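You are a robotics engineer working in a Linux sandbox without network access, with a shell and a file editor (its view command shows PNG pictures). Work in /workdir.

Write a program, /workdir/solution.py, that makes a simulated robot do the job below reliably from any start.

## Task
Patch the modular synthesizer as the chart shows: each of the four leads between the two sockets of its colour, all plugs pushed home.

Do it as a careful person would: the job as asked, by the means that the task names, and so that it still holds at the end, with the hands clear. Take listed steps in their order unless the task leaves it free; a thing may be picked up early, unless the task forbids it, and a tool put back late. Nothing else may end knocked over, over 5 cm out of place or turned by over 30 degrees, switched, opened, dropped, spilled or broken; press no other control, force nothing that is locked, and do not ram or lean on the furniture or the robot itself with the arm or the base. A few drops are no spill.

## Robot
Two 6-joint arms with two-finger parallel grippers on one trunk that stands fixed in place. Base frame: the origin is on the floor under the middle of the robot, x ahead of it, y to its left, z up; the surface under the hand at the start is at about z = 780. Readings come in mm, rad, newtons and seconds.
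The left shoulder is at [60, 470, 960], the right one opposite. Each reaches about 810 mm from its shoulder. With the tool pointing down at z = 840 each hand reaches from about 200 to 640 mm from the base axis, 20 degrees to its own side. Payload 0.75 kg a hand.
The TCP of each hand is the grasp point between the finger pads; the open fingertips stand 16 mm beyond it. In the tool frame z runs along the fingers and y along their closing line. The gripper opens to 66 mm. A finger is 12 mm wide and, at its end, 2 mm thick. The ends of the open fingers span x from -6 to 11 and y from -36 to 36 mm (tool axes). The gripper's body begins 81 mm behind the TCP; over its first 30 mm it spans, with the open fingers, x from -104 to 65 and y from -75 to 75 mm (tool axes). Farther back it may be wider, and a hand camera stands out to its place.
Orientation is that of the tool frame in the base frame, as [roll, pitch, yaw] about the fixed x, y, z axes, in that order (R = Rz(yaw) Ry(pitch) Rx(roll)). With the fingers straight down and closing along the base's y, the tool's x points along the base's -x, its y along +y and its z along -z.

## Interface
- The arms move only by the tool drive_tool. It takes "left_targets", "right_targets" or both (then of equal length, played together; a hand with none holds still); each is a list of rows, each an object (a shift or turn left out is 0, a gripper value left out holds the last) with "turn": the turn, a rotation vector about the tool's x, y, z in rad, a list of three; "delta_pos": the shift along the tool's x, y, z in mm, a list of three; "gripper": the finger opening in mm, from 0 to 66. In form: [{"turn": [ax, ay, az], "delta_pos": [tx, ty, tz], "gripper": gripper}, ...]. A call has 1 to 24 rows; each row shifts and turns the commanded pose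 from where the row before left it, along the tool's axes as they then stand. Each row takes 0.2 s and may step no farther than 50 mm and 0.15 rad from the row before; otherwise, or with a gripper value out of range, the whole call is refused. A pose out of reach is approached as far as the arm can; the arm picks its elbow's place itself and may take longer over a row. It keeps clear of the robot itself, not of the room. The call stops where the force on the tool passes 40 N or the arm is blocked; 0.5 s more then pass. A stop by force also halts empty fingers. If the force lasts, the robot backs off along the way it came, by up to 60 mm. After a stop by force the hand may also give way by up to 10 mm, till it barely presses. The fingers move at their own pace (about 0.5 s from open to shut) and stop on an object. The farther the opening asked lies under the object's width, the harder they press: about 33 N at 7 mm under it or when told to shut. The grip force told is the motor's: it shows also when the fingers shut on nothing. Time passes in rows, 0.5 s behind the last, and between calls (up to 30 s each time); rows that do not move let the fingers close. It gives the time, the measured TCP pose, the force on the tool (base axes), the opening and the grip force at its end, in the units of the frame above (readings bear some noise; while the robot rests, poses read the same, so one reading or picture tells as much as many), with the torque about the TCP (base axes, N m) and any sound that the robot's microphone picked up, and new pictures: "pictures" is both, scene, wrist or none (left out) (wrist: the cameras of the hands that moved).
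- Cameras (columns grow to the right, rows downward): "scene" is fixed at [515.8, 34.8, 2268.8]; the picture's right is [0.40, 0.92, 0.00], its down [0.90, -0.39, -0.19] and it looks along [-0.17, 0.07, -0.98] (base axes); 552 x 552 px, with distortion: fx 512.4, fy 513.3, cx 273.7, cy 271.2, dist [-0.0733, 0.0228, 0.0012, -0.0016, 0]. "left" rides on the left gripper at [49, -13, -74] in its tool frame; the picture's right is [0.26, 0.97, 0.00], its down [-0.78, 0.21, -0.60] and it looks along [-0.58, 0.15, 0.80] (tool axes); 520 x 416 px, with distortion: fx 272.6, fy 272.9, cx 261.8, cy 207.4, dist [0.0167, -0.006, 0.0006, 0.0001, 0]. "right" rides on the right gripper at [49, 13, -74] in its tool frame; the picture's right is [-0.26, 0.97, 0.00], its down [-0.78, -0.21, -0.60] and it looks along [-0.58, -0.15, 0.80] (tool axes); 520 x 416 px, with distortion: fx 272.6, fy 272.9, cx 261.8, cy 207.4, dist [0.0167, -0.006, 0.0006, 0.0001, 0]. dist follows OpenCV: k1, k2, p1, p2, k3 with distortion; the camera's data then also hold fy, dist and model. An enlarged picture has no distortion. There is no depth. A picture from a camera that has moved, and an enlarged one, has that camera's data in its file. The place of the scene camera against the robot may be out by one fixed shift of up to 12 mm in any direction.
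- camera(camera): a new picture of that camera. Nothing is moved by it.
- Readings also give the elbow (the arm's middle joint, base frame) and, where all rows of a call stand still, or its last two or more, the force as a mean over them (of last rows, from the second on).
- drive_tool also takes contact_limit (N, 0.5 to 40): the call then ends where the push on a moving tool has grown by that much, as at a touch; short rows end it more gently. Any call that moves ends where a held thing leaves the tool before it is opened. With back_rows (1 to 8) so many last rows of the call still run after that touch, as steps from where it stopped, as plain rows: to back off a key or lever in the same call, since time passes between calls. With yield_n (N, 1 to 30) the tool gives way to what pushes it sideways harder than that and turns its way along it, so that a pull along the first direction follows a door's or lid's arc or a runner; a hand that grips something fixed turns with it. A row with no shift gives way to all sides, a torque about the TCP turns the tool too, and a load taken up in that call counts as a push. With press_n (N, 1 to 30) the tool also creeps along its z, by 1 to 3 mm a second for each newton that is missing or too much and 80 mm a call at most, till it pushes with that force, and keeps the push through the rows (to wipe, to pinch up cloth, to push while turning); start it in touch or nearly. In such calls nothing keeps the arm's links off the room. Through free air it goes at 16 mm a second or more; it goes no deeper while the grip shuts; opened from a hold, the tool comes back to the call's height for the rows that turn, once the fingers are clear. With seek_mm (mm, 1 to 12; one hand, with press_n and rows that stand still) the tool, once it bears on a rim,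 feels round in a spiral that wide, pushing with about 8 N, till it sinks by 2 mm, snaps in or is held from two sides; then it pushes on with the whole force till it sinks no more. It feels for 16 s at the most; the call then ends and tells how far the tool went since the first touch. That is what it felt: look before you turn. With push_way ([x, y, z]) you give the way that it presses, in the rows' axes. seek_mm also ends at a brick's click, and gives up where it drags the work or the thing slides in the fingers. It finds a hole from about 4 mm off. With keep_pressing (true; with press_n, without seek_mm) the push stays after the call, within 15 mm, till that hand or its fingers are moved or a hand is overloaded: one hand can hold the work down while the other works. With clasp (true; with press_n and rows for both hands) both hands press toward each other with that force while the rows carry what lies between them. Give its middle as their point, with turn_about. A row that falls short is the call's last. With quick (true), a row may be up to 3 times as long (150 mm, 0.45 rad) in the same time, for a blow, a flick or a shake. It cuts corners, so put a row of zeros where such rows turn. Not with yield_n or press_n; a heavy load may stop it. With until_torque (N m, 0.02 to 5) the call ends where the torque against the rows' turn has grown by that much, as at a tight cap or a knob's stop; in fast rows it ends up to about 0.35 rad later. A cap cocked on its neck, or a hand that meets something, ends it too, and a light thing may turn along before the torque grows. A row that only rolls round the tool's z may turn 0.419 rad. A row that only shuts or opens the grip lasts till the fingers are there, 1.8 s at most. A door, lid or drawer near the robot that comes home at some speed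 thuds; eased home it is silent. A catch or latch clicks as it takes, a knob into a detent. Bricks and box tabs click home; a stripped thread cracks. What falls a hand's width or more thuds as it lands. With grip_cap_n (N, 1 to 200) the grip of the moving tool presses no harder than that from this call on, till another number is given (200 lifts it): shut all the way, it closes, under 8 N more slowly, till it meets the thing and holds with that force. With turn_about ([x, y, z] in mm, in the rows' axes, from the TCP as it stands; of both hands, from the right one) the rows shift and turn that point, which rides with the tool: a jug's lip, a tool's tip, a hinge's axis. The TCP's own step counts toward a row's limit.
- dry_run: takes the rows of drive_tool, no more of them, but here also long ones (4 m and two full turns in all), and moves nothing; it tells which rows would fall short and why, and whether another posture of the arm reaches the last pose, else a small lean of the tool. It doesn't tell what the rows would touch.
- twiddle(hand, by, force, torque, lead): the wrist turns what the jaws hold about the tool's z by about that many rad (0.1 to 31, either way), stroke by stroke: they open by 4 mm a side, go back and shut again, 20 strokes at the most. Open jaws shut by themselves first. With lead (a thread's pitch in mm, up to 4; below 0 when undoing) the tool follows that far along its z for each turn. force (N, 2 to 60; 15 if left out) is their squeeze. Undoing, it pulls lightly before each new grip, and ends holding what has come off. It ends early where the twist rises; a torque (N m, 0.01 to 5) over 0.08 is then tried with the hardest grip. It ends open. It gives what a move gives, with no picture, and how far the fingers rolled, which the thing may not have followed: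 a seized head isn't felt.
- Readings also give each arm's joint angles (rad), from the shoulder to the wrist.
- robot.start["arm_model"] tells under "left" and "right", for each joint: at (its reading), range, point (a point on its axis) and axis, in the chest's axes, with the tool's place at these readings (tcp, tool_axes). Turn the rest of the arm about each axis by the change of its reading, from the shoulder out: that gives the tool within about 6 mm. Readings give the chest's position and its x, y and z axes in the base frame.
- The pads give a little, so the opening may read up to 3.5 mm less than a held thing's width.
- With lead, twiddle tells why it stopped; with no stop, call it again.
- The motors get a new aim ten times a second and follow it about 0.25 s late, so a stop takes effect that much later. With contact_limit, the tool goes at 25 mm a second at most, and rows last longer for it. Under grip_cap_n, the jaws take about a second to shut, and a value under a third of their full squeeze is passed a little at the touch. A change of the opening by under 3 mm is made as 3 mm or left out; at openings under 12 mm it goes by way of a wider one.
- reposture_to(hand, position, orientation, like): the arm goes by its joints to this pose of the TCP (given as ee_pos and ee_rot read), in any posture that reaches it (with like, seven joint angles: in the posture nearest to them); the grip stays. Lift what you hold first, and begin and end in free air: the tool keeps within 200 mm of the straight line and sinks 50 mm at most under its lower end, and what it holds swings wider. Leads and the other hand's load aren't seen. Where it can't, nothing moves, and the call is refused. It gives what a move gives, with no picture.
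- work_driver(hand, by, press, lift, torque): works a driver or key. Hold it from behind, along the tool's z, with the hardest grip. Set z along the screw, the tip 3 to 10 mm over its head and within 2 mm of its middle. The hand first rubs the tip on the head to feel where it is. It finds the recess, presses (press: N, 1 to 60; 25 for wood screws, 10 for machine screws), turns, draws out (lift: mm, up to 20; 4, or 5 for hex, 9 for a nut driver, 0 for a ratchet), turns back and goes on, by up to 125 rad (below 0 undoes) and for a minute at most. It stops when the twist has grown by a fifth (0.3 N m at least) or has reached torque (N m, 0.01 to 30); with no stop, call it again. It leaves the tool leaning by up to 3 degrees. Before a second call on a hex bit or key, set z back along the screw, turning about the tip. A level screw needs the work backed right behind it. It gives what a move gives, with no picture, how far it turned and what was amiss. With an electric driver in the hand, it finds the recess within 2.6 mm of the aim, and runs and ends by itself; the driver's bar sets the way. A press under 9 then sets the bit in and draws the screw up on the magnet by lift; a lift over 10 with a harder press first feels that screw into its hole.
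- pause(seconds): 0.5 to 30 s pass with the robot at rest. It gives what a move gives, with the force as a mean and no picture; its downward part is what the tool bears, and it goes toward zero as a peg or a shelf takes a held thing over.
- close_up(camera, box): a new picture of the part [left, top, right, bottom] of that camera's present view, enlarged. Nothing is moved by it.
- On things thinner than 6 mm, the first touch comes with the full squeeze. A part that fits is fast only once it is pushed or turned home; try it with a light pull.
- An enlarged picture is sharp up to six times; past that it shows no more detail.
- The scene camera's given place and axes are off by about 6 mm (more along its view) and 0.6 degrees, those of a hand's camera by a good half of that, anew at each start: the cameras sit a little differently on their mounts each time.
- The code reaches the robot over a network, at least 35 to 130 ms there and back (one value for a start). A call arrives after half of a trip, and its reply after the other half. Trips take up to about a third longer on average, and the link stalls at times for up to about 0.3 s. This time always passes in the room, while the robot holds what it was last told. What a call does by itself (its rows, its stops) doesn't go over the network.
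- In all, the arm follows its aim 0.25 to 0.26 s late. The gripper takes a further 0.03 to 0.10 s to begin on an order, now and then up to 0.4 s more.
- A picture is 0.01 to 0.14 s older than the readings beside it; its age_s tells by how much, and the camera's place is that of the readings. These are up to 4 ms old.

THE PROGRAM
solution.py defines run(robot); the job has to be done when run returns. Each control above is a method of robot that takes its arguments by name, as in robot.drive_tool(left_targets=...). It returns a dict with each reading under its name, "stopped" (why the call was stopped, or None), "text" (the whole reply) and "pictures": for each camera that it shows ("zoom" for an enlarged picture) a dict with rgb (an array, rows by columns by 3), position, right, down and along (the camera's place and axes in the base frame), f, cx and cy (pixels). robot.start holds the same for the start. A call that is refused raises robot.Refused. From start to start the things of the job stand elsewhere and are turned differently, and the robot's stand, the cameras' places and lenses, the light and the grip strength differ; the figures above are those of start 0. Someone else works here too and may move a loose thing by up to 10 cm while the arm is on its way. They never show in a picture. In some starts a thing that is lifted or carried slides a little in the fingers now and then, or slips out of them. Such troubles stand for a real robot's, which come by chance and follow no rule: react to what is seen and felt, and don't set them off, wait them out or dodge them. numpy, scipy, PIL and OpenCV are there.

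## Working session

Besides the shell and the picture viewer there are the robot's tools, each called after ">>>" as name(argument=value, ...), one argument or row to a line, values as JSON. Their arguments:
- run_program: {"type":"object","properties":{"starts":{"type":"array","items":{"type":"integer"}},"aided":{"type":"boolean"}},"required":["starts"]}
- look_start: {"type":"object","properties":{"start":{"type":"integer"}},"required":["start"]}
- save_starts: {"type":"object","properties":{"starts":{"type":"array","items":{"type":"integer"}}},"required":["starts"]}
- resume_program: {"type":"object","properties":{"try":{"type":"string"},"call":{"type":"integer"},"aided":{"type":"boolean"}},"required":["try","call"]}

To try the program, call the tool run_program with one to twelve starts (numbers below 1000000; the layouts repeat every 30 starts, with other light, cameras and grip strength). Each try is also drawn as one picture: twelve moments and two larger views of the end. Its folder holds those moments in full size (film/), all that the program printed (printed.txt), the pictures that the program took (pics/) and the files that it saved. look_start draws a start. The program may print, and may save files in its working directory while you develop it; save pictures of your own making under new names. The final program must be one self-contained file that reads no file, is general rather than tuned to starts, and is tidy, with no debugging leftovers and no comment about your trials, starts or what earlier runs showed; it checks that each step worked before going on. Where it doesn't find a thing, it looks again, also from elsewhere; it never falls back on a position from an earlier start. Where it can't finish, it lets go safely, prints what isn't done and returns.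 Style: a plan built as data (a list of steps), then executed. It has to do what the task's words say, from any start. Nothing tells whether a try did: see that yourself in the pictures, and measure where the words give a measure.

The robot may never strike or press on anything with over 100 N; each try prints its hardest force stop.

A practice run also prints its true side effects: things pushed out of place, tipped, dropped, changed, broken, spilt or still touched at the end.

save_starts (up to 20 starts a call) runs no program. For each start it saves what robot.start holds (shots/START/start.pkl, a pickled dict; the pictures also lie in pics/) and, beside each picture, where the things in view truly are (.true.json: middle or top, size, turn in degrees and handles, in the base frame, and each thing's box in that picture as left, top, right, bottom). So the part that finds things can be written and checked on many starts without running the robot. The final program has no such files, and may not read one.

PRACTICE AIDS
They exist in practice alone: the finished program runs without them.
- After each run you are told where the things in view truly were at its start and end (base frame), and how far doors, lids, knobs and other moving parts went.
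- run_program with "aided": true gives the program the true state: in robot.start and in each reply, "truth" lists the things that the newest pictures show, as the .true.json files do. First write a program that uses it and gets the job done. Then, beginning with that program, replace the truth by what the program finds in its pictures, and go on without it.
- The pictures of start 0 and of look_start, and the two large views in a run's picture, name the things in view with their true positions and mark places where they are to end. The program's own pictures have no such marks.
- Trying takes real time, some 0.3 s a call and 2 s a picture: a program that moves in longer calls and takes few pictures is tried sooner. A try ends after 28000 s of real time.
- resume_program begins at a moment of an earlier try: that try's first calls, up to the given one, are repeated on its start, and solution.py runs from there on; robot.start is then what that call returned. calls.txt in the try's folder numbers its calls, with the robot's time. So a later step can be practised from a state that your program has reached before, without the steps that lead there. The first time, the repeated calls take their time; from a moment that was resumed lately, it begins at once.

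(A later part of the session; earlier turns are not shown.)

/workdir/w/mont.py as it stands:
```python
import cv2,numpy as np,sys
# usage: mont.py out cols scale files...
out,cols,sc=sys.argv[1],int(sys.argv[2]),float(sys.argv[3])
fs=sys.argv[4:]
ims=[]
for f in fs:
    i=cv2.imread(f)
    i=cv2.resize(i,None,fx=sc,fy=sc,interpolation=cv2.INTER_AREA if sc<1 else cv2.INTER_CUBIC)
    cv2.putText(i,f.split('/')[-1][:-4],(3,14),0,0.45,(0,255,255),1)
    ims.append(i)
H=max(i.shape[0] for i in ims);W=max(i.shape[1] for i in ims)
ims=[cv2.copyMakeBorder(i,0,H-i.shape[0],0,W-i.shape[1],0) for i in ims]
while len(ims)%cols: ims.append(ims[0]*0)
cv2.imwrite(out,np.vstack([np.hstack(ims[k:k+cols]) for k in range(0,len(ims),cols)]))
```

>>> run_program(
  starts=[250,222,223,225,226,228,229,230,231,236,237,249],
)

```text
start 250: the program ran to its end; ended at 1369 s after 718 calls; force stops 0; side effects: none; picture: runs/059_start250/film.png
truly, at the start (base frame, mm): red patch lead middle [374.0, 227.0, 783.0]; red patch plug middle [388.0, 129.0, 785.0], turned -138.0 degrees; red patch plug middle [429.0, 145.0, 785.0], turned -141.0 degrees; green patch lead middle [541.0, 214.0, 783.0]; green patch plug middle [487.0, 131.0, 785.0], turned 176.0 degrees; green patch plug middle [528.0, 116.0, 785.0], turned 171.0 degrees; yellow patch lead middle [356.0, -466.0, 783.0]; yellow patch plug middle [345.0, -368.0, 785.0], turned -178.0 degrees; yellow patch plug middle [388.0, -373.0, 785.0], turned -176.0 degrees; blue patch lead middle [490.0, -434.0, 783.0]; blue patch plug middle [495.0, -336.0, 785.0], turned 174.0 degrees; blue patch plug middle [537.0, -347.0, 785.0], turned -177.0 degrees; output knob middle [457.0, -246.0, 838.0], turned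 to -0.0 degrees (shut -135.0, open 135.0); wobble knob middle [463.0, -10.0, 838.0], turned to -0.0 degrees (shut -135.0, open 135.0); envelope knob middle [458.0, -187.0, 838.0], turned to -0.0 degrees (shut -135.0, open 135.0); oscillator knob middle [461.0, -69.0, 838.0], turned to -0.0 degrees (shut -135.0, open 135.0)
truly, at the end (base frame, mm): red patch lead middle [432.0, -87.0, 921.0]; red patch plug middle [408.0, -113.0, 842.0], turned 157.0 degrees; green patch lead middle [431.0, -64.0, 919.0]; green patch plug middle [378.0, -112.0, 842.0], turned 158.0 degrees; yellow patch lead middle [429.0, -186.0, 927.0]; yellow patch plug middle [405.0, -231.0, 842.0], turned 53.0 degrees; yellow patch plug middle [392.0, -141.0, 842.0], turned -33.0 degrees; blue patch lead middle [395.0, -238.0, 934.0]; blue patch plug middle [376.0, -258.0, 842.0], turned -56.0 degrees; blue patch plug middle [378.0, -199.0, 842.0], turned -23.0 degrees; modular synthesizer middle [420.0, -127.0, 806.0], turned -92.0 degrees; output knob middle [457.0, -246.0, 838.0], turned to -0.0 degrees (shut -135.0, open 135.0); envelope knob middle [458.0, -187.0, 838.0], turned to -0.0 degrees (shut -135.0, open 135.0); filter knob middle [460.0, -128.0, 838.0], turned to -0.0 degrees (shut -135.0, open 135.0); oscillator knob middle [461.0, -69.0, 838.0], turned to -0.0 degrees (shut -135.0, open 135.0)
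truly, parts that move: output knob turns from -135 (shut) to 135 (open) degrees: -0 at the start, -0 to -0 on the way, -0 at the end; wobble knob turns from -135 (shut) to 135 (open) degrees: -0 at the start, -0 to -0 on the way, -0 at the end; envelope knob turns from -135 (shut) to 135 (open) degrees: -0 at the start, -0 to -0 on the way, -0 at the end; oscillator knob turns from -135 (shut) to 135 (open) degrees: -0 at the start, -0 to -0 on the way, -0 at the end; filter knob turns from -135 (shut) to 135 (open) degrees: -0 at the start, -0 to -0 on the way, -0 at the end; spare channel fader slides from 0 (shut) to 72 (open) mm: 0 at the start, 0 to 0 on the way, 0 at the end; guitar channel fader slides from 0 (shut) to 72 (open) mm: 0 at the start, 0 to 0 on the way, 0 at the end; master fader slides from 0 (shut) to 72 (open) mm: 0 at the start, 0 to 0 on the way, 0 at the end
All four leads are patched, and all plugs were seen to be home.

start 222: the program ran to its end; ended at 1229 s after 699 calls; force stops 0; side effects: none; picture: runs/059_start222/film.png
truly, at the start (base frame, mm): red patch lead middle [381.0, 350.0, 783.0]; red patch plug middle [330.0, 265.0, 785.0], turned -178.0 degrees; red patch plug middle [371.0, 251.0, 785.0], turned 179.0 degrees; green patch lead middle [469.0, 335.0, 783.0]; green patch plug middle [471.0, 236.0, 785.0], turned -149.0 degrees; green patch plug middle [513.0, 247.0, 785.0], turned -155.0 degrees; yellow patch lead middle [386.0, -341.0, 783.0]; yellow patch plug middle [343.0, -252.0, 785.0], turned -177.0 degrees; yellow patch plug middle [386.0, -242.0, 785.0], turned -125.0 degrees; blue patch lead middle [448.0, -284.0, 783.0]; blue patch plug middle [463.0, -186.0, 785.0], turned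 168.0 degrees; blue patch plug middle [504.0, -202.0, 785.0], turned 177.0 degrees; output knob middle [420.0, -99.0, 838.0], turned to -0.0 degrees (shut -135.0, open 135.0); envelope knob middle [424.0, -40.0, 838.0], turned to -0.0 degrees (shut -135.0, open 135.0); wobble knob middle [435.0, 137.0, 838.0], turned to -0.0 degrees (shut -135.0, open 135.0); oscillator knob middle [431.0, 78.0, 838.0], turned to -0.0 degrees (shut -135.0, open 135.0)
truly, at the end (base frame, mm): red patch lead middle [409.0, 73.0, 902.0]; red patch plug middle [350.0, 69.0, 842.0], turned 88.0 degrees; red patch plug middle [376.0, 36.0, 842.0], turned -158.0 degrees; green patch lead middle [385.0, 96.0, 930.0]; green patch plug middle [384.0, 154.0, 842.0], turned 158.0 degrees; green patch plug middle [347.0, 38.0, 842.0], turned -147.0 degrees; yellow patch lead middle [400.0, -35.0, 924.0]; yellow patch plug middle [369.0, -82.0, 842.0], turned 64.0 degrees; yellow patch plug middle [360.0, 8.0, 842.0], turned -12.0 degrees; blue patch lead middle [338.0, -84.0, 936.0]; blue patch plug middle [339.0, -108.0, 842.0], turned -89.0 degrees; blue patch plug middle [343.0, -49.0, 842.0], turned -43.0 degrees; output knob middle [420.0, -99.0, 838.0], turned to 0.0 degrees (shut -135.0, open 135.0); wobble knob middle [435.0, 137.0, 838.0], turned to 0.0 degrees (shut -135.0, open 135.0); oscillator knob middle [431.0, 78.0, 838.0], turned to 0.0 degrees (shut -135.0, open 135.0); envelope knob middle [424.0, -40.0, 838.0], turned to 0.0 degrees (shut -135.0, open 135.0)
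truly, parts that move: output knob turns from -135 (shut) to 135 (open) degrees: -0 at the start, -0 to -0 on the way, 0 at the end; envelope knob turns from -135 (shut) to 135 (open) degrees: -0 at the start, -0 to -0 on the way, 0 at the end; wobble knob turns from -135 (shut) to 135 (open) degrees: -0 at the start, -0 to -0 on the way, 0 at the end; oscillator knob turns from -135 (shut) to 135 (open) degrees: -0 at the start, -0 to -0 on the way, 0 at the end; filter knob turns from -135 (shut) to 135 (open) degrees: -0 at the start, -0 to -0 on the way, 0 at the end; step one button slides from 0 (shut) to 3 (open) mm: -0 at the start, -0 to -0 on the way, -0 at the end; step two button slides from 0 (shut) to 3 (open) mm: -0 at the start, -0 to -0 on the way, -0 at the end; step three button slides from 0 (shut) to 3 (open) mm: -0 at the start, -0 to -0 on the way, -0 at the end
All four leads are patched, and all plugs were seen to be home.

start 223: the program ran to its end; ended at 1632 s after 830 calls; force stops 0; side effects: none; picture: runs/059_start223/film.png
truly, at the start (base frame, mm): red patch lead middle [487.0, 174.0, 783.0]; red patch plug middle [450.0, 82.0, 785.0], turned -169.0 degrees; red patch plug middle [493.0, 75.0, 785.0], turned -172.0 degrees; green patch lead middle [598.0, 203.0, 783.0]; green patch plug middle [564.0, 110.0, 785.0], turned -170.0 degrees; green patch plug middle [608.0, 104.0, 785.0], turned -176.0 degrees; yellow patch lead middle [476.0, -447.0, 783.0]; yellow patch plug middle [431.0, -358.0, 785.0], turned -158.0 degrees; yellow patch plug middle [474.0, -348.0, 785.0], turned -155.0 degrees; blue patch lead middle [565.0, -476.0, 783.0]; blue patch plug middle [524.0, -386.0, 785.0], turned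 -159.0 degrees; blue patch plug middle [567.0, -377.0, 785.0], turned -150.0 degrees; output knob middle [537.0, -253.0, 838.0], turned to -0.0 degrees (shut -135.0, open 135.0); envelope knob middle [538.0, -194.0, 838.0], turned to -0.0 degrees (shut -135.0, open 135.0); wobble knob middle [540.0, -17.0, 838.0], turned to -0.0 degrees (shut -135.0, open 135.0); oscillator knob middle [539.0, -76.0, 838.0], turned to -0.0 degrees (shut -135.0, open 135.0)
truly, at the end (base frame, mm): red patch lead middle [518.0, -94.0, 908.0]; red patch plug middle [459.0, -89.0, 842.0], turned 75.0 degrees; red patch plug middle [487.0, -120.0, 842.0], turned 143.0 degrees; green patch lead middle [478.0, -58.0, 934.0]; green patch plug middle [488.0, -2.0, 842.0], turned 136.0 degrees; yellow patch lead middle [508.0, -194.0, 928.0]; yellow patch plug middle [485.0, -238.0, 842.0], turned 51.0 degrees; yellow patch plug middle [471.0, -149.0, 842.0], turned -35.0 degrees; blue patch lead middle [459.0, -242.0, 937.0]; blue patch plug middle [457.0, -266.0, 842.0], turned -101.0 degrees; blue patch plug middle [458.0, -207.0, 842.0], turned -29.0 degrees
truly, parts that move: output knob turns from -135 (shut) to 135 (open) degrees: -0 at the start, -0 to -0 on the way, -0 at the end; envelope knob turns from -135 (shut) to 135 (open) degrees: -0 at the start, -0 to -0 on the way, -0 at the end; wobble knob turns from -135 (shut) to 135 (open) degrees: -0 at the start, -0 to -0 on the way, -0 at the end; oscillator knob turns from -135 (shut) to 135 (open) degrees: -0 at the start, -0 to -0 on the way, -0 at the end; filter knob turns from -135 (shut) to 135 (open) degrees: -0 at the start, -0 to -0 on the way, -0 at the end; step four button slides from 0 (shut) to 3 (open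) mm: -0 at the start, -0 to -0 on the way, -0 at the end; step three button slides from 0 (shut) to 3 (open) mm: -0 at the start, -0 to -0 on the way, -0 at the end; spare channel fader slides from 0 (shut) to 72 (open) mm: 0 at the start, 0 to 0 on the way, 0 at the end
patch red oscillator out: the plug sits badly in the fingers
patch green wobble sine: the green lead is not in the fingers
All four leads are patched, and all plugs were seen to be home.

start 225: the program ran to its end; ended at 1333 s after 735 calls; force stops 0; side effects: none; picture: runs/059_start225/film.png
truly, at the start (base frame, mm): red patch lead middle [411.0, 262.0, 783.0]; red patch plug middle [423.0, 163.0, 785.0], turned -140.0 degrees; red patch plug middle [464.0, 178.0, 785.0], turned -143.0 degrees; green patch lead middle [610.0, 247.0, 783.0]; green patch plug middle [542.0, 175.0, 785.0], turned 167.0 degrees; green patch plug middle [581.0, 153.0, 785.0], turned 161.0 degrees; yellow patch lead middle [450.0, -385.0, 783.0]; yellow patch plug middle [405.0, -297.0, 785.0], turned -158.0 degrees; yellow patch plug middle [448.0, -287.0, 785.0], turned -155.0 degrees; blue patch lead middle [582.0, -423.0, 783.0]; blue patch plug middle [572.0, -324.0, 785.0], turned -177.0 degrees; blue patch plug middle [615.0, -330.0, 785.0], turned -168.0 degrees; wobble knob middle [546.0, 42.0, 838.0], turned to -0.0 degrees (shut -135.0, open 135.0); oscillator knob middle [546.0, -17.0, 838.0], turned to -0.0 degrees (shut -135.0, open 135.0); output knob middle [544.0, -194.0, 838.0], turned to -0.0 degrees (shut -135.0, open 135.0); envelope knob middle [545.0, -135.0, 838.0], turned to -0.0 degrees (shut -135.0, open 135.0)
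truly, at the end (base frame, mm): red patch lead middle [518.0, -30.0, 916.0]; red patch plug middle [466.0, -31.0, 842.0], turned 109.0 degrees; green patch lead middle [503.0, -7.0, 929.0]; yellow patch lead middle [514.0, -135.0, 928.0]; yellow patch plug middle [493.0, -180.0, 842.0], turned 54.0 degrees; yellow patch plug middle [478.0, -91.0, 842.0], turned -24.0 degrees; blue patch lead middle [492.0, -208.0, 907.0]; blue patch plug middle [464.0, -208.0, 842.0], turned -39.0 degrees; blue patch plug middle [465.0, -149.0, 842.0], turned -19.0 degrees
truly, parts that move: wobble knob turns from -135 (shut) to 135 (open) degrees: -0 at the start, -0 to -0 on the way, -0 at the end; oscillator knob turns from -135 (shut) to 135 (open) degrees: -0 at the start, -0 to -0 on the way, -0 at the end; output knob turns from -135 (shut) to 135 (open) degrees: -0 at the start, -0 to -0 on the way, -0 at the end; envelope knob turns from -135 (shut) to 135 (open) degrees: -0 at the start, -0 to -0 on the way, -0 at the end; filter knob turns from -135 (shut) to 135 (open) degrees: -0 at the start, -0 to -0 on the way, -0 at the end; step three button slides from 0 (shut) to 3 (open) mm: -0 at the start, -0 to -0 on the way, -0 at the end; step four button slides from 0 (shut) to 3 (open) mm: -0 at the start, -0 to -0 on the way, -0 at the end; spare channel fader slides from 0 (shut) to 72 (open) mm: 0 at the start, 0 to 0 on the way, 0 at the end
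patch blue output level: the blue lead is not in the fingers
All four leads are patched, and all plugs were seen to be home.

start 226: the program ran to its end; ended at 1552 s after 822 calls; force stops 0; side effects: none; picture: runs/059_start226/film.png
truly, at the start (base frame, mm): red patch lead middle [371.0, 196.0, 783.0]; red patch plug middle [343.0, 101.0, 785.0], turned -163.0 degrees; red patch plug middle [387.0, 98.0, 785.0], turned -166.0 degrees; green patch lead middle [459.0, 186.0, 783.0]; green patch plug middle [421.0, 95.0, 785.0], turned -173.0 degrees; green patch plug middle [464.0, 87.0, 785.0], turned -179.0 degrees; yellow patch lead middle [363.0, -473.0, 783.0]; yellow patch plug middle [334.0, -378.0, 785.0], turned -167.0 degrees; yellow patch plug middle [378.0, -375.0, 785.0], turned -165.0 degrees; blue patch lead middle [487.0, -450.0, 783.0]; blue patch plug middle [428.0, -371.0, 785.0], turned -146.0 degrees; blue patch plug middle [468.0, -353.0, 785.0], turned -137.0 degrees; wobble knob middle [436.0, -24.0, 838.0], turned to -0.0 degrees (shut -135.0, open 135.0); oscillator knob middle [427.0, -83.0, 838.0], turned to -0.0 degrees (shut -135.0, open 135.0); output knob middle [399.0, -257.0, 838.0], turned to -0.0 degrees (shut -135.0, open 135.0); filter knob middle [417.0, -141.0, 838.0], turned to -0.0 degrees (shut -135.0, open 135.0)
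truly, at the end (base frame, mm): red patch lead middle [396.0, -90.0, 920.0]; red patch plug middle [345.0, -84.0, 842.0], turned 117.0 degrees; green patch lead middle [389.0, -68.0, 927.0]; green patch plug middle [387.0, -2.0, 842.0], turned 115.0 degrees; green patch plug middle [339.0, -114.0, 842.0], turned 157.0 degrees; yellow patch lead middle [385.0, -192.0, 923.0]; yellow patch plug middle [350.0, -235.0, 842.0], turned 66.0 degrees; yellow patch plug middle [349.0, -145.0, 842.0], turned -35.0 degrees; blue patch lead middle [285.0, -236.0, 857.0]; blue patch plug middle [318.0, -259.0, 842.0], turned -8.0 degrees; blue patch plug middle [327.0, -200.0, 842.0], turned -24.0 degrees; output knob middle [399.0, -257.0, 838.0], turned to -0.0 degrees (shut -135.0, open 135.0); envelope knob middle [408.0, -199.0, 838.0], turned to -0.0 degrees (shut -135.0, open 135.0); modular synthesizer middle [378.0, -135.0, 806.0], turned -99.0 degrees; filter knob middle [417.0, -141.0, 838.0], turned to -0.0 degrees (shut -135.0, open 135.0); oscillator knob middle [427.0, -83.0, 838.0], turned to -0.0 degrees (shut -135.0, open 135.0)
truly, parts that move: wobble knob turns from -135 (shut) to 135 (open) degrees: -0 at the start, -0 to -0 on the way, -0 at the end; oscillator knob turns from -135 (shut) to 135 (open) degrees: -0 at the start, -0 to -0 on the way, -0 at the end; output knob turns from -135 (shut) to 135 (open) degrees: -0 at the start, -0 to -0 on the way, -0 at the end; filter knob turns from -135 (shut) to 135 (open) degrees: -0 at the start, -0 to -0 on the way, -0 at the end; envelope knob turns from -135 (shut) to 135 (open) degrees: -0 at the start, -0 to -0 on the way, -0 at the end; step five button slides from 0 (shut) to 3 (open) mm: -0 at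 the start, -0 to -0 on the way, -0 at the end; step four button slides from 0 (shut) to 3 (open) mm: -0 at the start, -0 to -0 on the way, -0 at the end; step one button slides from 0 (shut) to 3 (open) mm: -0 at the start, -0 to -0 on the way, -0 at the end
All four leads are patched, and all plugs were seen to be home.

start 228: the program ran to its end; ended at 1319 s after 722 calls; force stops 0; side effects: none; picture: runs/059_start228/film.png
truly, at the start (base frame, mm): red patch lead middle [444.0, 319.0, 785.0]; red patch plug middle [383.0, 242.0, 785.0], turned 153.0 degrees; red patch plug middle [417.0, 223.0, 786.0], turned -117.0 degrees; green patch lead middle [464.0, 315.0, 783.0]; green patch plug middle [471.0, 218.0, 785.0], turned 25.0 degrees; green patch plug middle [517.0, 229.0, 785.0], turned 21.0 degrees; yellow patch lead middle [435.0, -398.0, 783.0]; yellow patch plug middle [401.0, -305.0, 785.0], turned 158.0 degrees; yellow patch plug middle [445.0, -300.0, 785.0], turned -166.0 degrees; blue patch lead middle [519.0, -337.0, 783.0]; blue patch plug middle [491.0, -242.0, 785.0], turned -167.0 degrees; blue patch plug middle [535.0, -239.0, 785.0], turned -157.0 degrees; wobble knob middle [473.0, 88.0, 838.0], turned to -0.0 degrees (shut -135.0, open 135.0); oscillator knob middle [466.0, 29.0, 838.0], turned to -0.0 degrees (shut -135.0, open 135.0); filter knob middle [459.0, -30.0, 838.0], turned to -0.0 degrees (shut -135.0, open 135.0); modular synthesizer middle [419.0, -25.0, 806.0], turned -97.0 degrees
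truly, at the end (base frame, mm): red patch lead middle [444.0, 24.0, 906.0]; red patch plug middle [385.0, 24.0, 842.0], turned 101.0 degrees; green patch lead middle [412.0, 53.0, 933.0]; green patch plug middle [423.0, 108.0, 842.0], turned 176.0 degrees; yellow patch lead middle [432.0, -80.0, 921.0]; yellow patch plug middle [396.0, -127.0, 842.0], turned 72.0 degrees; yellow patch plug middle [391.0, -37.0, 842.0], turned -24.0 degrees; blue patch lead middle [372.0, -132.0, 936.0]; blue patch plug middle [364.0, -151.0, 842.0], turned -85.0 degrees; blue patch plug middle [371.0, -93.0, 842.0], turned -40.0 degrees; output knob middle [446.0, -147.0, 838.0], turned to -0.0 degrees (shut -135.0, open 135.0)
truly, parts that move: wobble knob turns from -135 (shut) to 135 (open) degrees: -0 at the start, -0 to -0 on the way, -0 at the end; oscillator knob turns from -135 (shut) to 135 (open) degrees: -0 at the start, -0 to -0 on the way, -0 at the end; filter knob turns from -135 (shut) to 135 (open) degrees: -0 at the start, -0 to -0 on the way, -0 at the end; output knob turns from -135 (shut) to 135 (open) degrees: -0 at the start, -0 to -0 on the way, -0 at the end; envelope knob turns from -135 (shut) to 135 (open) degrees: -0 at the start, -0 to -0 on the way, -0 at the end; step one button slides from 0 (shut) to 3 (open) mm: -0 at the start, -0 to -0 on the way, -0 at the end; cable test button slides from 0 (shut) to 3 (open) mm: -0 at the start, -0 to -0 on the way, -0 at the end; step two button slides from 0 (shut) to 3 (open) mm: -0 at the start, -0 to -0 on the way, -0 at the end
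All four leads are patched, and all plugs were seen to be home.

start 229: the program ran to its end; ended at 1402 s after 798 calls; force stops 0; side effects: none; picture: runs/059_start229/film.png
truly, at the start (base frame, mm): red patch lead middle [447.0, 285.0, 784.0]; red patch plug middle [380.0, 210.0, 786.0], turned -120.0 degrees; red patch plug middle [421.0, 191.0, 786.0], turned -119.0 degrees; green patch lead middle [443.0, 272.0, 784.0]; green patch plug middle [489.0, 178.0, 785.0], turned -152.0 degrees; green patch plug middle [521.0, 219.0, 786.0], turned -80.0 degrees; yellow patch lead middle [369.0, -270.0, 783.0]; yellow patch plug middle [345.0, -174.0, 785.0], turned -170.0 degrees; yellow patch plug middle [389.0, -173.0, 785.0], turned -168.0 degrees; blue patch lead middle [548.0, -376.0, 783.0]; blue patch plug middle [511.0, -284.0, 785.0], turned -161.0 degrees; blue patch plug middle [555.0, -277.0, 785.0], turned -152.0 degrees; wobble knob middle [542.0, 77.0, 838.0], turned to -0.0 degrees (shut -135.0, open 135.0); oscillator knob middle [538.0, 18.0, 838.0], turned to -0.0 degrees (shut -135.0, open 135.0); modular synthesizer middle [494.0, -39.0, 806.0], turned -93.0 degrees; filter knob middle [534.0, -41.0, 838.0], turned to -0.0 degrees (shut -135.0, open 135.0)
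truly, at the end (base frame, mm): red patch lead middle [517.0, 9.0, 905.0]; red patch plug middle [484.0, -24.0, 842.0], turned 167.0 degrees; green patch lead middle [490.0, 34.0, 932.0]; green patch plug middle [491.0, 94.0, 842.0], turned 130.0 degrees; green patch plug middle [454.0, -22.0, 842.0], turned 179.0 degrees; yellow patch lead middle [481.0, -106.0, 934.0]; yellow patch plug middle [477.0, -142.0, 842.0], turned 8.0 degrees; yellow patch plug middle [467.0, -52.0, 842.0], turned -53.0 degrees; blue patch lead middle [465.0, -145.0, 936.0]; blue patch plug middle [448.0, -168.0, 842.0], turned 1.0 degrees; blue patch plug middle [451.0, -109.0, 842.0], turned -26.0 degrees
truly, parts that move: wobble knob turns from -135 (shut) to 135 (open) degrees: -0 at the start, -0 to -0 on the way, 0 at the end; oscillator knob turns from -135 (shut) to 135 (open) degrees: -0 at the start, -0 to -0 on the way, 0 at the end; filter knob turns from -135 (shut) to 135 (open) degrees: -0 at the start, -0 to -0 on the way, 0 at the end; output knob turns from -135 (shut) to 135 (open) degrees: -0 at the start, -0 to -0 on the way, 0 at the end; envelope knob turns from -135 (shut) to 135 (open) degrees: -0 at the start, -0 to -0 on the way, 0 at the end; step four button slides from 0 (shut) to 3 (open) mm: -0 at the start, -0 to -0 on the way, -0 at the end; step five button slides from 0 (shut) to 3 (open) mm: -0 at the start, -0 to -0 on the way, -0 at the end; step three button slides from 0 (shut) to 3 (open) mm: -0 at the start, -0 to -0 on the way, -0 at the end
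patch yellow filter out: the plug sits badly in the fingers
patch blue envelope out: stopped in row 4 (right hand): the held thing left the tool; the commanded pose is now the measured one
All four leads are patched, and all plugs were seen to be home.

start 230: the program ran to its end; ended at 1166 s after 720 calls; force stops 0; side effects: none; picture: runs/059_start230/film.png
truly, at the start (base frame, mm): red patch lead middle [405.0, 287.0, 783.0]; red patch plug middle [354.0, 202.0, 785.0], turned -178.0 degrees; red patch plug middle [395.0, 189.0, 785.0], turned 179.0 degrees; green patch lead middle [513.0, 327.0, 783.0]; green patch plug middle [460.0, 243.0, 785.0], turned 177.0 degrees; green patch plug middle [501.0, 228.0, 785.0], turned 172.0 degrees; yellow patch lead middle [360.0, -337.0, 783.0]; yellow patch plug middle [344.0, -239.0, 785.0], turned -175.0 degrees; yellow patch plug middle [388.0, -242.0, 785.0], turned -173.0 degrees; blue patch lead middle [535.0, -380.0, 783.0]; blue patch plug middle [463.0, -311.0, 785.0], turned -137.0 degrees; blue patch plug middle [500.0, -287.0, 785.0], turned -128.0 degrees; output knob middle [476.0, -145.0, 838.0], turned to -0.0 degrees (shut -135.0, open 135.0); wobble knob middle [490.0, 91.0, 838.0], turned to -0.0 degrees (shut -135.0, open 135.0); envelope knob middle [479.0, -86.0, 838.0], turned to -0.0 degrees (shut -135.0, open 135.0); oscillator knob middle [486.0, 32.0, 838.0], turned to -0.0 degrees (shut -135.0, open 135.0)
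truly, at the end (base frame, mm): red patch lead middle [461.0, 19.0, 914.0]; red patch plug middle [406.0, 23.0, 842.0], turned 102.0 degrees; green patch lead middle [459.0, 41.0, 915.0]; green patch plug middle [439.0, 108.0, 842.0], turned 126.0 degrees; yellow patch lead middle [453.0, -83.0, 925.0]; yellow patch plug middle [425.0, -128.0, 842.0], turned 51.0 degrees; yellow patch plug middle [415.0, -38.0, 842.0], turned -23.0 degrees; blue patch lead middle [439.0, -123.0, 919.0]; blue patch plug middle [395.0, -154.0, 842.0], turned 92.0 degrees; blue patch plug middle [398.0, -95.0, 842.0], turned -26.0 degrees; output knob middle [476.0, -145.0, 838.0], turned to -0.0 degrees (shut -135.0, open 135.0)
truly, parts that move: output knob turns from -135 (shut) to 135 (open) degrees: -0 at the start, -0 to -0 on the way, -0 at the end; wobble knob turns from -135 (shut) to 135 (open) degrees: -0 at the start, -0 to -0 on the way, -0 at the end; envelope knob turns from -135 (shut) to 135 (open) degrees: -0 at the start, -0 to -0 on the way, -0 at the end; oscillator knob turns from -135 (shut) to 135 (open) degrees: -0 at the start, -0 to -0 on the way, -0 at the end; filter knob turns from -135 (shut) to 135 (open) degrees: -0 at the start, -0 to -0 on the way, -0 at the end; step one button slides from 0 (shut) to 3 (open) mm: -0 at the start, -0 to -0 on the way, -0 at the end; step two button slides from 0 (shut) to 3 (open) mm: -0 at the start, -0 to -0 on the way, -0 at the end; step three button slides from 0 (shut) to 3 (open) mm: -0 at the start, -0 to -0 on the way, -0 at the end
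All four leads are patched, and all plugs were seen to be home.

start 231: the program ran to its end; ended at 1208 s after 673 calls; force stops 0; side effects: none; picture: runs/059_start231/film.png
truly, at the start (base frame, mm): red patch lead middle [391.0, 266.0, 783.0]; red patch plug middle [359.0, 172.0, 785.0], turned -166.0 degrees; red patch plug middle [402.0, 168.0, 785.0], turned -168.0 degrees; green patch lead middle [479.0, 242.0, 783.0]; green patch plug middle [499.0, 145.0, 785.0], turned -139.0 degrees; green patch plug middle [539.0, 163.0, 785.0], turned -144.0 degrees; yellow patch lead middle [402.0, -416.0, 783.0]; yellow patch plug middle [372.0, -322.0, 785.0], turned -167.0 degrees; yellow patch plug middle [416.0, -318.0, 785.0], turned -164.0 degrees; blue patch lead middle [481.0, -421.0, 783.0]; blue patch plug middle [486.0, -322.0, 785.0], turned 174.0 degrees; blue patch plug middle [528.0, -334.0, 785.0], turned -177.0 degrees; output knob middle [454.0, -205.0, 838.0], turned to -0.0 degrees (shut -135.0, open 135.0); envelope knob middle [469.0, -148.0, 838.0], turned to -0.0 degrees (shut -135.0, open 135.0); wobble knob middle [515.0, 23.0, 838.0], turned to -0.0 degrees (shut -135.0, open 135.0); oscillator knob middle [500.0, -34.0, 838.0], turned to -0.0 degrees (shut -135.0, open 135.0)
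truly, at the end (base frame, mm): red patch lead middle [471.0, -34.0, 915.0]; red patch plug middle [438.0, -64.0, 842.0], turned 167.0 degrees; green patch lead middle [450.0, -4.0, 933.0]; green patch plug middle [468.0, 50.0, 842.0], turned 147.0 degrees; green patch plug middle [409.0, -56.0, 842.0], turned 169.0 degrees; yellow patch lead middle [448.0, -136.0, 923.0]; yellow patch plug middle [408.0, -178.0, 842.0], turned 62.0 degrees; blue patch lead middle [410.0, -175.0, 929.0]; blue patch plug middle [373.0, -198.0, 842.0], turned 82.0 degrees; blue patch plug middle [388.0, -141.0, 842.0], turned -26.0 degrees; output knob middle [454.0, -205.0, 838.0], turned to -0.0 degrees (shut -135.0, open 135.0); envelope knob middle [469.0, -148.0, 838.0], turned to -0.0 degrees (shut -135.0, open 135.0)
truly, parts that move: output knob turns from -135 (shut) to 135 (open) degrees: -0 at the start, -0 to -0 on the way, -0 at the end; envelope knob turns from -135 (shut) to 135 (open) degrees: -0 at the start, -0 to -0 on the way, -0 at the end; wobble knob turns from -135 (shut) to 135 (open) degrees: -0 at the start, -0 to -0 on the way, -0 at the end; oscillator knob turns from -135 (shut) to 135 (open) degrees: -0 at the start, -0 to -0 on the way, -0 at the end; keys channel fader slides from 0 (shut) to 72 (open) mm: 0 at the start, 0 to 0 on the way, 0 at the end; tape channel fader slides from 0 (shut) to 72 (open) mm: 0 at the start, 0 to 0 on the way, 0 at the end; step four button slides from 0 (shut) to 3 (open) mm: -0 at the start, -0 to -0 on the way, -0 at the end; step five button slides from 0 (shut) to 3 (open) mm: -0 at the start, -0 to -0 on the way, -0 at the end
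All four leads are patched, and all plugs were seen to be home.

start 236: the program ran to its end; ended at 1323 s after 720 calls; force stops 0; side effects: none; picture: runs/059_start236/film.png
truly, at the start (base frame, mm): red patch lead middle [467.0, 298.0, 783.0]; red patch plug middle [432.0, 205.0, 785.0], turned -168.0 degrees; red patch plug middle [475.0, 199.0, 785.0], turned -170.0 degrees; green patch lead middle [597.0, 282.0, 783.0]; green patch plug middle [564.0, 189.0, 785.0], turned -169.0 degrees; green patch plug middle [608.0, 184.0, 785.0], turned -175.0 degrees; yellow patch lead middle [446.0, -386.0, 783.0]; yellow patch plug middle [453.0, -287.0, 785.0], turned -27.0 degrees; yellow patch plug middle [495.0, -300.0, 785.0], turned 164.0 degrees; blue patch lead middle [570.0, -343.0, 783.0]; blue patch plug middle [536.0, -250.0, 785.0], turned -163.0 degrees; blue patch plug middle [579.0, -244.0, 785.0], turned -154.0 degrees; wobble knob middle [522.0, 90.0, 838.0], turned to -0.0 degrees (shut -135.0, open 135.0); oscillator knob middle [521.0, 31.0, 838.0], turned to -0.0 degrees (shut -135.0, open 135.0); filter knob middle [520.0, -28.0, 838.0], turned to -0.0 degrees (shut -135.0, open 135.0); modular synthesizer middle [480.0, -28.0, 806.0], turned -91.0 degrees
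truly, at the end (base frame, mm): red patch lead middle [495.0, 20.0, 914.0]; red patch plug middle [468.0, -13.0, 842.0], turned 176.0 degrees; green patch lead middle [477.0, 44.0, 930.0]; green patch plug middle [471.0, 105.0, 842.0], turned 138.0 degrees; green patch plug middle [439.0, -13.0, 842.0], turned -179.0 degrees; yellow patch lead middle [491.0, -85.0, 927.0]; yellow patch plug middle [467.0, -131.0, 842.0], turned 63.0 degrees; yellow patch plug middle [453.0, -42.0, 842.0], turned -23.0 degrees; blue patch lead middle [453.0, -140.0, 935.0]; blue patch plug middle [438.0, -159.0, 842.0], turned -68.0 degrees; blue patch plug middle [439.0, -100.0, 842.0], turned -28.0 degrees
truly, parts that move: wobble knob turns from -135 (shut) to 135 (open) degrees: -0 at the start, -0 to -0 on the way, 0 at the end; oscillator knob turns from -135 (shut) to 135 (open) degrees: -0 at the start, -0 to -0 on the way, 0 at the end; filter knob turns from -135 (shut) to 135 (open) degrees: -0 at the start, -0 to -0 on the way, 0 at the end; output knob turns from -135 (shut) to 135 (open) degrees: -0 at the start, -0 to -0 on the way, 0 at the end; envelope knob turns from -135 (shut) to 135 (open) degrees: -0 at the start, -0 to -0 on the way, 0 at the end; step one button slides from 0 (shut) to 3 (open) mm: -0 at the start, -0 to -0 on the way, -0 at the end; step two button slides from 0 (shut) to 3 (open) mm: -0 at the start, -0 to -0 on the way, -0 at the end; step three button slides from 0 (shut) to 3 (open) mm: -0 at the start, -0 to -0 on the way, -0 at the end
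All four leads are patched, and all plugs were seen to be home.

start 237: the program crashed; ended at 2378 s after 1050 calls; force stops 0; side effects: none; picture: runs/059_start237/film.png
truly, at the start (base frame, mm): red patch lead middle [475.0, 389.0, 783.0]; red patch plug middle [448.0, 293.0, 785.0], turned -162.0 degrees; red patch plug middle [492.0, 291.0, 785.0], turned -165.0 degrees; green patch lead middle [589.0, 377.0, 783.0]; green patch plug middle [559.0, 283.0, 785.0], turned -168.0 degrees; green patch plug middle [603.0, 279.0, 785.0], turned -173.0 degrees; yellow patch lead middle [400.0, -335.0, 783.0]; yellow patch plug middle [417.0, -238.0, 785.0], turned -31.0 degrees; yellow patch plug middle [457.0, -255.0, 785.0], turned 130.0 degrees; blue patch lead middle [503.0, -299.0, 783.0]; blue patch plug middle [533.0, -205.0, 785.0], turned 159.0 degrees; blue patch plug middle [571.0, -227.0, 785.0], turned 168.0 degrees; wobble knob middle [509.0, 136.0, 838.0], turned to -0.0 degrees (shut -135.0, open 135.0); oscillator knob middle [513.0, 77.0, 838.0], turned to -0.0 degrees (shut -135.0, open 135.0); modular synthesizer middle [477.0, 15.0, 806.0], turned -86.0 degrees; filter knob middle [517.0, 18.0, 838.0], turned to -0.0 degrees (shut -135.0, open 135.0)
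truly, at the end (base frame, mm): red patch lead middle [499.0, 66.0, 884.0]; red patch plug middle [465.0, 29.0, 842.0], turned 178.0 degrees; green patch lead middle [518.0, 34.0, 841.0]; green patch plug middle [551.0, 149.0, 787.0], turned 3.0 degrees; yellow patch lead middle [486.0, -42.0, 931.0]; yellow patch plug middle [473.0, -89.0, 842.0], turned 73.0 degrees; yellow patch plug middle [452.0, -1.0, 842.0], turned 2.0 degrees; blue patch lead middle [457.0, -99.0, 935.0]; blue patch plug middle [448.0, -119.0, 842.0], turned -85.0 degrees; blue patch plug middle [443.0, -60.0, 842.0], turned -24.0 degrees
truly, parts that move: wobble knob turns from -135 (shut) to 135 (open) degrees: -0 at the start, -0 to -0 on the way, -0 at the end; oscillator knob turns from -135 (shut) to 135 (open) degrees: -0 at the start, -0 to -0 on the way, 0 at the end; filter knob turns from -135 (shut) to 135 (open) degrees: -0 at the start, -0 to -0 on the way, -0 at the end; output knob turns from -135 (shut) to 135 (open) degrees: -0 at the start, -0 to -0 on the way, -0 at the end; envelope knob turns from -135 (shut) to 135 (open) degrees: -0 at the start, -0 to -0 on the way, -0 at the end; spare channel fader slides from 0 (shut) to 72 (open) mm: 0 at the start, 0 to 0 on the way, 0 at the end; master fader slides from 0 (shut) to 72 (open) mm: 0 at the start, 0 to 0 on the way, 0 at the end; guitar channel fader slides from 0 (shut) to 72 (open) mm: 0 at the start, 0 to 0 on the way, 0 at the end
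patch green wobble sine: the green lead is not in the fingers
patch green wobble sine: the green plug cannot be taken as it lies
patch green wobble sine: the green plug cannot be taken as it lies
patch green wobble sine: the green plug cannot be taken as it lies
patch green wobble sine: the green plug cannot be taken as it lies
patch green wobble sine: the green plug cannot be taken as it lies
patch green wobble sine: the green plug cannot be taken as it lies
call cap

start 249: the program ran to its end; ended at 1354 s after 763 calls; force stops 0; side effects: none; picture: runs/059_start249/film.png
truly, at the start (base frame, mm): red patch lead middle [358.0, 276.0, 784.0]; red patch plug middle [303.0, 191.0, 785.0], turned 156.0 degrees; red patch plug middle [346.0, 180.0, 785.0], turned 162.0 degrees; green patch lead middle [419.0, 282.0, 784.0]; green patch plug middle [404.0, 188.0, 785.0], turned 10.0 degrees; green patch plug middle [448.0, 183.0, 785.0], turned 8.0 degrees; yellow patch lead middle [333.0, -371.0, 783.0]; yellow patch plug middle [298.0, -278.0, 785.0], turned -164.0 degrees; yellow patch plug middle [342.0, -272.0, 785.0], turned -161.0 degrees; blue patch lead middle [419.0, -371.0, 783.0]; blue patch plug middle [388.0, -277.0, 785.0], turned -164.0 degrees; blue patch plug middle [431.0, -273.0, 785.0], turned -155.0 degrees; wobble knob middle [371.0, 86.0, 838.0], turned to -0.0 degrees (shut -135.0, open 135.0); oscillator knob middle [371.0, 27.0, 838.0], turned to -0.0 degrees (shut -135.0, open 135.0); filter knob middle [372.0, -32.0, 838.0], turned to -0.0 degrees (shut -135.0, open 135.0); modular synthesizer middle [332.0, -32.0, 806.0], turned -90.0 degrees
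truly, at the end (base frame, mm): red patch lead middle [354.0, 19.0, 896.0]; red patch plug middle [291.0, 13.0, 842.0], turned 114.0 degrees; red patch plug middle [319.0, -18.0, 842.0], turned 179.0 degrees; green patch lead middle [340.0, 33.0, 904.0]; green patch plug middle [290.0, -19.0, 842.0], turned 144.0 degrees; green patch plug middle [319.0, 99.0, 842.0], turned 88.0 degrees; yellow patch lead middle [345.0, -90.0, 925.0]; yellow patch plug middle [305.0, -47.0, 842.0], turned -34.0 degrees; blue patch lead middle [331.0, -134.0, 922.0]; blue patch plug middle [292.0, -165.0, 842.0], turned 94.0 degrees; blue patch plug middle [292.0, -106.0, 842.0], turned -35.0 degrees; output knob middle [372.0, -150.0, 838.0], turned to -0.0 degrees (shut -135.0, open 135.0); envelope knob middle [372.0, -91.0, 838.0], turned to -0.0 degrees (shut -135.0, open 135.0); wobble knob middle [371.0, 86.0, 838.0], turned to -0.0 degrees (shut -135.0, open 135.0); modular synthesizer middle [332.0, -32.0, 806.0], turned -90.0 degrees; filter knob middle [372.0, -32.0, 838.0], turned to -0.0 degrees (shut -135.0, open 135.0)
truly, parts that move: wobble knob turns from -135 (shut) to 135 (open) degrees: -0 at the start, -0 to -0 on the way, -0 at the end; oscillator knob turns from -135 (shut) to 135 (open) degrees: -0 at the start, -0 to -0 on the way, -0 at the end; filter knob turns from -135 (shut) to 135 (open) degrees: -0 at the start, -0 to -0 on the way, -0 at the end; output knob turns from -135 (shut) to 135 (open) degrees: -0 at the start, -0 to -0 on the way, -0 at the end; envelope knob turns from -135 (shut) to 135 (open) degrees: -0 at the start, -0 to -0 on the way, -0 at the end; spare channel fader slides from 0 (shut) to 72 (open) mm: 0 at the start, 0 to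 0 on the way, 0 at the end; guitar channel fader slides from 0 (shut) to 72 (open) mm: 0 at the start, 0 to 0 on the way, 0 at the end; master fader slides from 0 (shut) to 72 (open) mm: 0 at the start, 0 to 0 on the way, 0 at the end
All four leads are patched, and all plugs were seen to be home.
```

```bash
cd /workdir; cp w/tidy_054.py solution.py; for d in runs/059_start*; do echo "== $d $(wc -l < $d/calls.txt)"; grep -a -E "SHIFT c|TROUBLE|STOP" $d/log.txt | cut -c1-90 | head -14; done
```

```text
== runs/059_start222 699
 SHIFT c3 b104 R B75 to [206.  -32.4  24.4] [ 0.44  0.73 -0.52]
== runs/059_start223 830
 TROUBLE the plug sits badly in the fingers ['insert', 'over']
 SHIFT c7 b0 L B75 to [-220.  -40.  -42.] [ 1.  0. -0.]
 SHIFT c6 b49 L B75 to [-269.   -0.  -42.] [1. 0. 0.]
 SHIFT c1 b44 L A75 to [-216.5  -63.3  -22.2] [-0.78  0.55 -0.3 ]
 TROUBLE the green lead is not in the fingers ['take2', 'take']
 SHIFT c2 b74 L A90 to [-200.4  -48.7  -13.3] [-0.68  0.67 -0.3 ]
== runs/059_start225 735
 SHIFT c4 b0 L B90 to [-250.   -0.  -42.] [1. 0. 0.]
 SHIFT c1 b44 R B75 to [227.2 -24.6  -7. ] [ 0.58  0.62 -0.52]
 TROUBLE the blue lead is not in the fingers ['take2', 'take']
== runs/059_start226 822
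 SHIFT c3 b0 R B90 to [220.  -0. -42.] [-1. -0.  0.]
 SHIFT c6 b0 R A90 to [250.8   0.9 -35.2] [ 0.65  0.7  -0.3 ]
== runs/059_start228 722
 SHIFT c4 b104 R B75 to [190.8 -17.2  49.1] [ 0.32  0.62 -0.72]
== runs/059_start229 798
 TROUBLE the plug sits badly in the fingers ['insert', 'over']
 STOP call 523 stopped in row 4 (right hand): the held thing left the tool; the commanded 
 TROUBLE stopped in row 4 (right hand): the held thing left the tool; the commanded pose i
 SHIFT c2 b0 R B75 to [250.   0. -42.] [-1.  0. -0.]
== runs/059_start230 720
== runs/059_start231 673
 SHIFT c1 b44 R B75 to [232.6  11.4  -7. ] [ 0.44  0.73 -0.52]
== runs/059_start236 720
 SHIFT c1 b74 R B75 to [211.4 -31.8  11.4] [ 0.31  0.62 -0.73]
== runs/059_start237 1050
 SHIFT c2 b74 R B75 to [209.8 -43.3   8.7] [ 0.58  0.62 -0.52]
 SHIFT c16 b164 L B75 to [-86.9 -27.1  55.7] [-0.84  0.17 -0.52]
 TROUBLE the green lead is not in the fingers ['take2', 'take']
 TROUBLE the green plug cannot be taken as it lies ['patch', 'plug_in']
 TROUBLE the green plug cannot be taken as it lies ['patch', 'plug_in']
 TROUBLE the green plug cannot be taken as it lies ['patch', 'plug_in']
 TROUBLE the green plug cannot be taken as it lies ['patch', 'plug_in']
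 TROUBLE the green plug cannot be taken as it lies ['patch', 'plug_in']
 TROUBLE the green plug cannot be taken as it lies ['patch', 'plug_in']
== runs/059_start249 763
 SHIFT c3 b0 R B90 to [250.  -0. -42.] [-1. -0.  0.]
 SHIFT c5 b64 L B90 to [-284.   -0.  -42.] [ 1. -0.  0.]
== runs/059_start250 718
 SHIFT c2 b74 R B75 to [219.3 -10.5   8.7] [ 0.44  0.73 -0.52]
```

```bash
cd /workdir; d=runs/059_start237; grep -a -v -E "locate|  fit |edge F|feel|lifted" $d/log.txt | cut -c1-170 | sed -n '/STEP red filter in/,$p' | grep -a -v -E "  trace|  held|  out|  caught|mapped" | head -90; ls $d/job*.pkl | tr '\n' ' '; python w/mont.py /tmp/a.png 3 0.8 $(ls $d/s*.png | head -15)
```

```text
STEP red filter in call 167
SURVEY 4
 FOUND [-276.8   34.7  -44.6] [ 0.99 -0.12  0.01]
 FOUND [-281.8   -9.   -44.9] [ 0.99 -0.12  0.02]
 GRASP 3.5s cost 1.8 twist 50 left plug 0 B45 room 0.0 az -0 q [ 0.06  0.68  1.71  0.98  1.03 -2.22] [ 1.06  0.7   1.31 -0.9   0.92 -1.57] post 0.90 340
  took [ 4.27 -0.   14.96] [-0.71  0.    0.71] planned [ 4.52  0.   15.12] open 9.4
 LANE [ 0  0 34] h127 v-12 shove 0.0+0.0
 HEIGHT filter in 0.6
STEP red oscillator out call 248
SURVEY 5
 FOUND [-195.4    2.1  -30.1] [-0.62 -0.33 -0.72]
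 GRASP 5.0s cost 0.4 twist 8 left plug 0 A45 room 0.0 az -96 q [ 0.45  0.8   1.2   0.28  1.39 -1.02] [ 0.6   0.57  1.55  0.97  0.85 -1.67] post 0.90 340
  took [ 2.1   0.   12.91] [ 0.7  -0.    0.71] planned [ 2.4  0.  13.7] open 9.4
 LANE [ 0  0 34] h127 v-40 shove 0.0+0.0
 HEIGHT oscillator out 0.4
STEP blue envelope out call 316
SURVEY 6
 FOUND [250.7  75.5 -44.3] [-0.82  0.57 -0.  ]
 FOUND [225.7  39.2 -44.4] [-0.82  0.57  0.  ]
 GRASP 5.0s cost 1.3 twist -51 right plug 0 A52 room 0.0 az -24 q [0.31 0.71 1.57 0.83 0.58 1.72] [ 1.14  0.81  1.16 -1.05  1.32  1.92] post 0.89 340
  took [ 1.92 -0.   14.42] [ 0.79 -0.    0.62] planned [ 1.76  0.   15.18] open 9.4
 LANE [-25 -50  57] h150 v-89 shove 0.0+0.0
 HEIGHT envelope out 0.4
STEP blue output level call 388
SURVEY 7
 NO GRASP
 CORD 350.0 [173.  11. -42.]
 SHIFT c2 b74 R B75 to [209.8 -43.3   8.7] [ 0.58  0.62 -0.52]
  took [-3.36 -0.    5.69] [-0.97 -0.    0.25] planned [-0.39  0.    4.29] open 1.2
SURVEY 8
 FOUND [248.7   2.7 -42.1] [ 0.72  0.62 -0.31]
 GRASP 3.9s cost 2.1 twist 16 right plug 0 B60 room 0.0 az 120 q [ 0.62  0.81  1.21 -0.34  1.28  1.48] [0.41 0.84 1.22 0.94 1.5  1.15] post 0.78 340
  took [ 0.47 -0.   11.86] [-0.87 -0.    0.5 ] planned [ 1.94  0.   13.15] open 9.8
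 LANE [ 0  0 34] h127 v-40 shove 0.0+0.0
 HEIGHT output level 0.2
STEP green filter sweep call 499
SURVEY 9
 FOUND [-256.5  145.2  -44.6] [ 0.99 -0.15 -0.  ]
 FOUND [-263.   101.7  -44.9] [ 0.99 -0.14 -0.01]
 GRASP 3.8s cost 3.4 twist 31 left plug 0 B45 room 0.0 az 12 q [ 0.07  0.91  1.21  0.93  1.09 -2.14] [ 1.13  0.76  1.19 -0.86  1.16 -1.43] post 0.90 340
  took [ 5.37  0.   15.45] [-0.71  0.    0.71] planned [ 5.58  0.   16.18] open 9.4
 LANE [  9 -55  57] h150 v-97 shove 0.0+0.0
 HEIGHT filter sweep 0.5
STEP green wobble sine call 579
SURVEY 10
 NO GRASP
 CORD 340.0 [-141.   85.  -35.]
 SHIFT c16 b164 L B75 to [-86.9 -27.1  55.7] [-0.84  0.17 -0.52]
 TROUBLE the green lead is not in the fingers ['take2', 'take']
STEP green wobble sine call 630
SURVEY 11
 FOUND [-125.1   82.2  -46.2] [-0.99  0.13 -0.03]
 NO GRASP
 SHIFT NONE
 CORD 345.0 [-138.   87.  -49.]
 SHIFT NONE
 TROUBLE the green plug cannot be taken as it lies ['patch', 'plug_in']
STEP green wobble sine call 664
SURVEY 12
 NO GRASP
 CORD 340.0 [-140.   85.  -35.]
 SHIFT NONE
 TROUBLE the green plug cannot be taken as it lies ['patch', 'plug_in']
STEP green wobble sine call 723
SURVEY 13
 NO GRASP
 CORD 340.0 [-140.   86.  -38.]
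 SHIFT NONE
 TROUBLE the green plug cannot be taken as it lies ['patch', 'plug_in']
STEP inspect call 782
SURVEY 14
 HEIGHT filter out 0.5
 HEIGHT output in inf
 HEIGHT filter in inf
 HEIGHT oscillator out 0.4
 HEIGHT envelope out 0.4
 HEIGHT output level inf
 HEIGHT filter sweep 0.5
 HEIGHT output in 0.1
 HEIGHT filter in -0.0
 HEIGHT output level 0.5
STEP green wobble sine call 823
SURVEY 15
 NO GRASP
 CORD 340.0 [-140.   85.  -35.]
 SHIFT NONE
 TROUBLE the green plug cannot be taken as it lies ['patch', 'plug_in']
STEP green wobble sine call 882
SURVEY 16
 NO GRASP
runs/059_start237/job0045.pkl runs/059_start237/job0111.pkl runs/059_start237/job0167.pkl runs/059_start237/job0248.pkl runs/059_start237/job0316.pkl runs/059_start237/job0388.pkl runs/059_start237/job0499.pkl runs/059_start237/job0579.pkl runs/059_start237/job0630.pkl runs/059_start237/job0664.pkl runs/059_start237/job0723.pkl runs/059_start237/job0823.pkl runs/059_start237/job0882.pkl runs/059_start237/job0941.pkl runs/059_start237/job1001.pkl 
```

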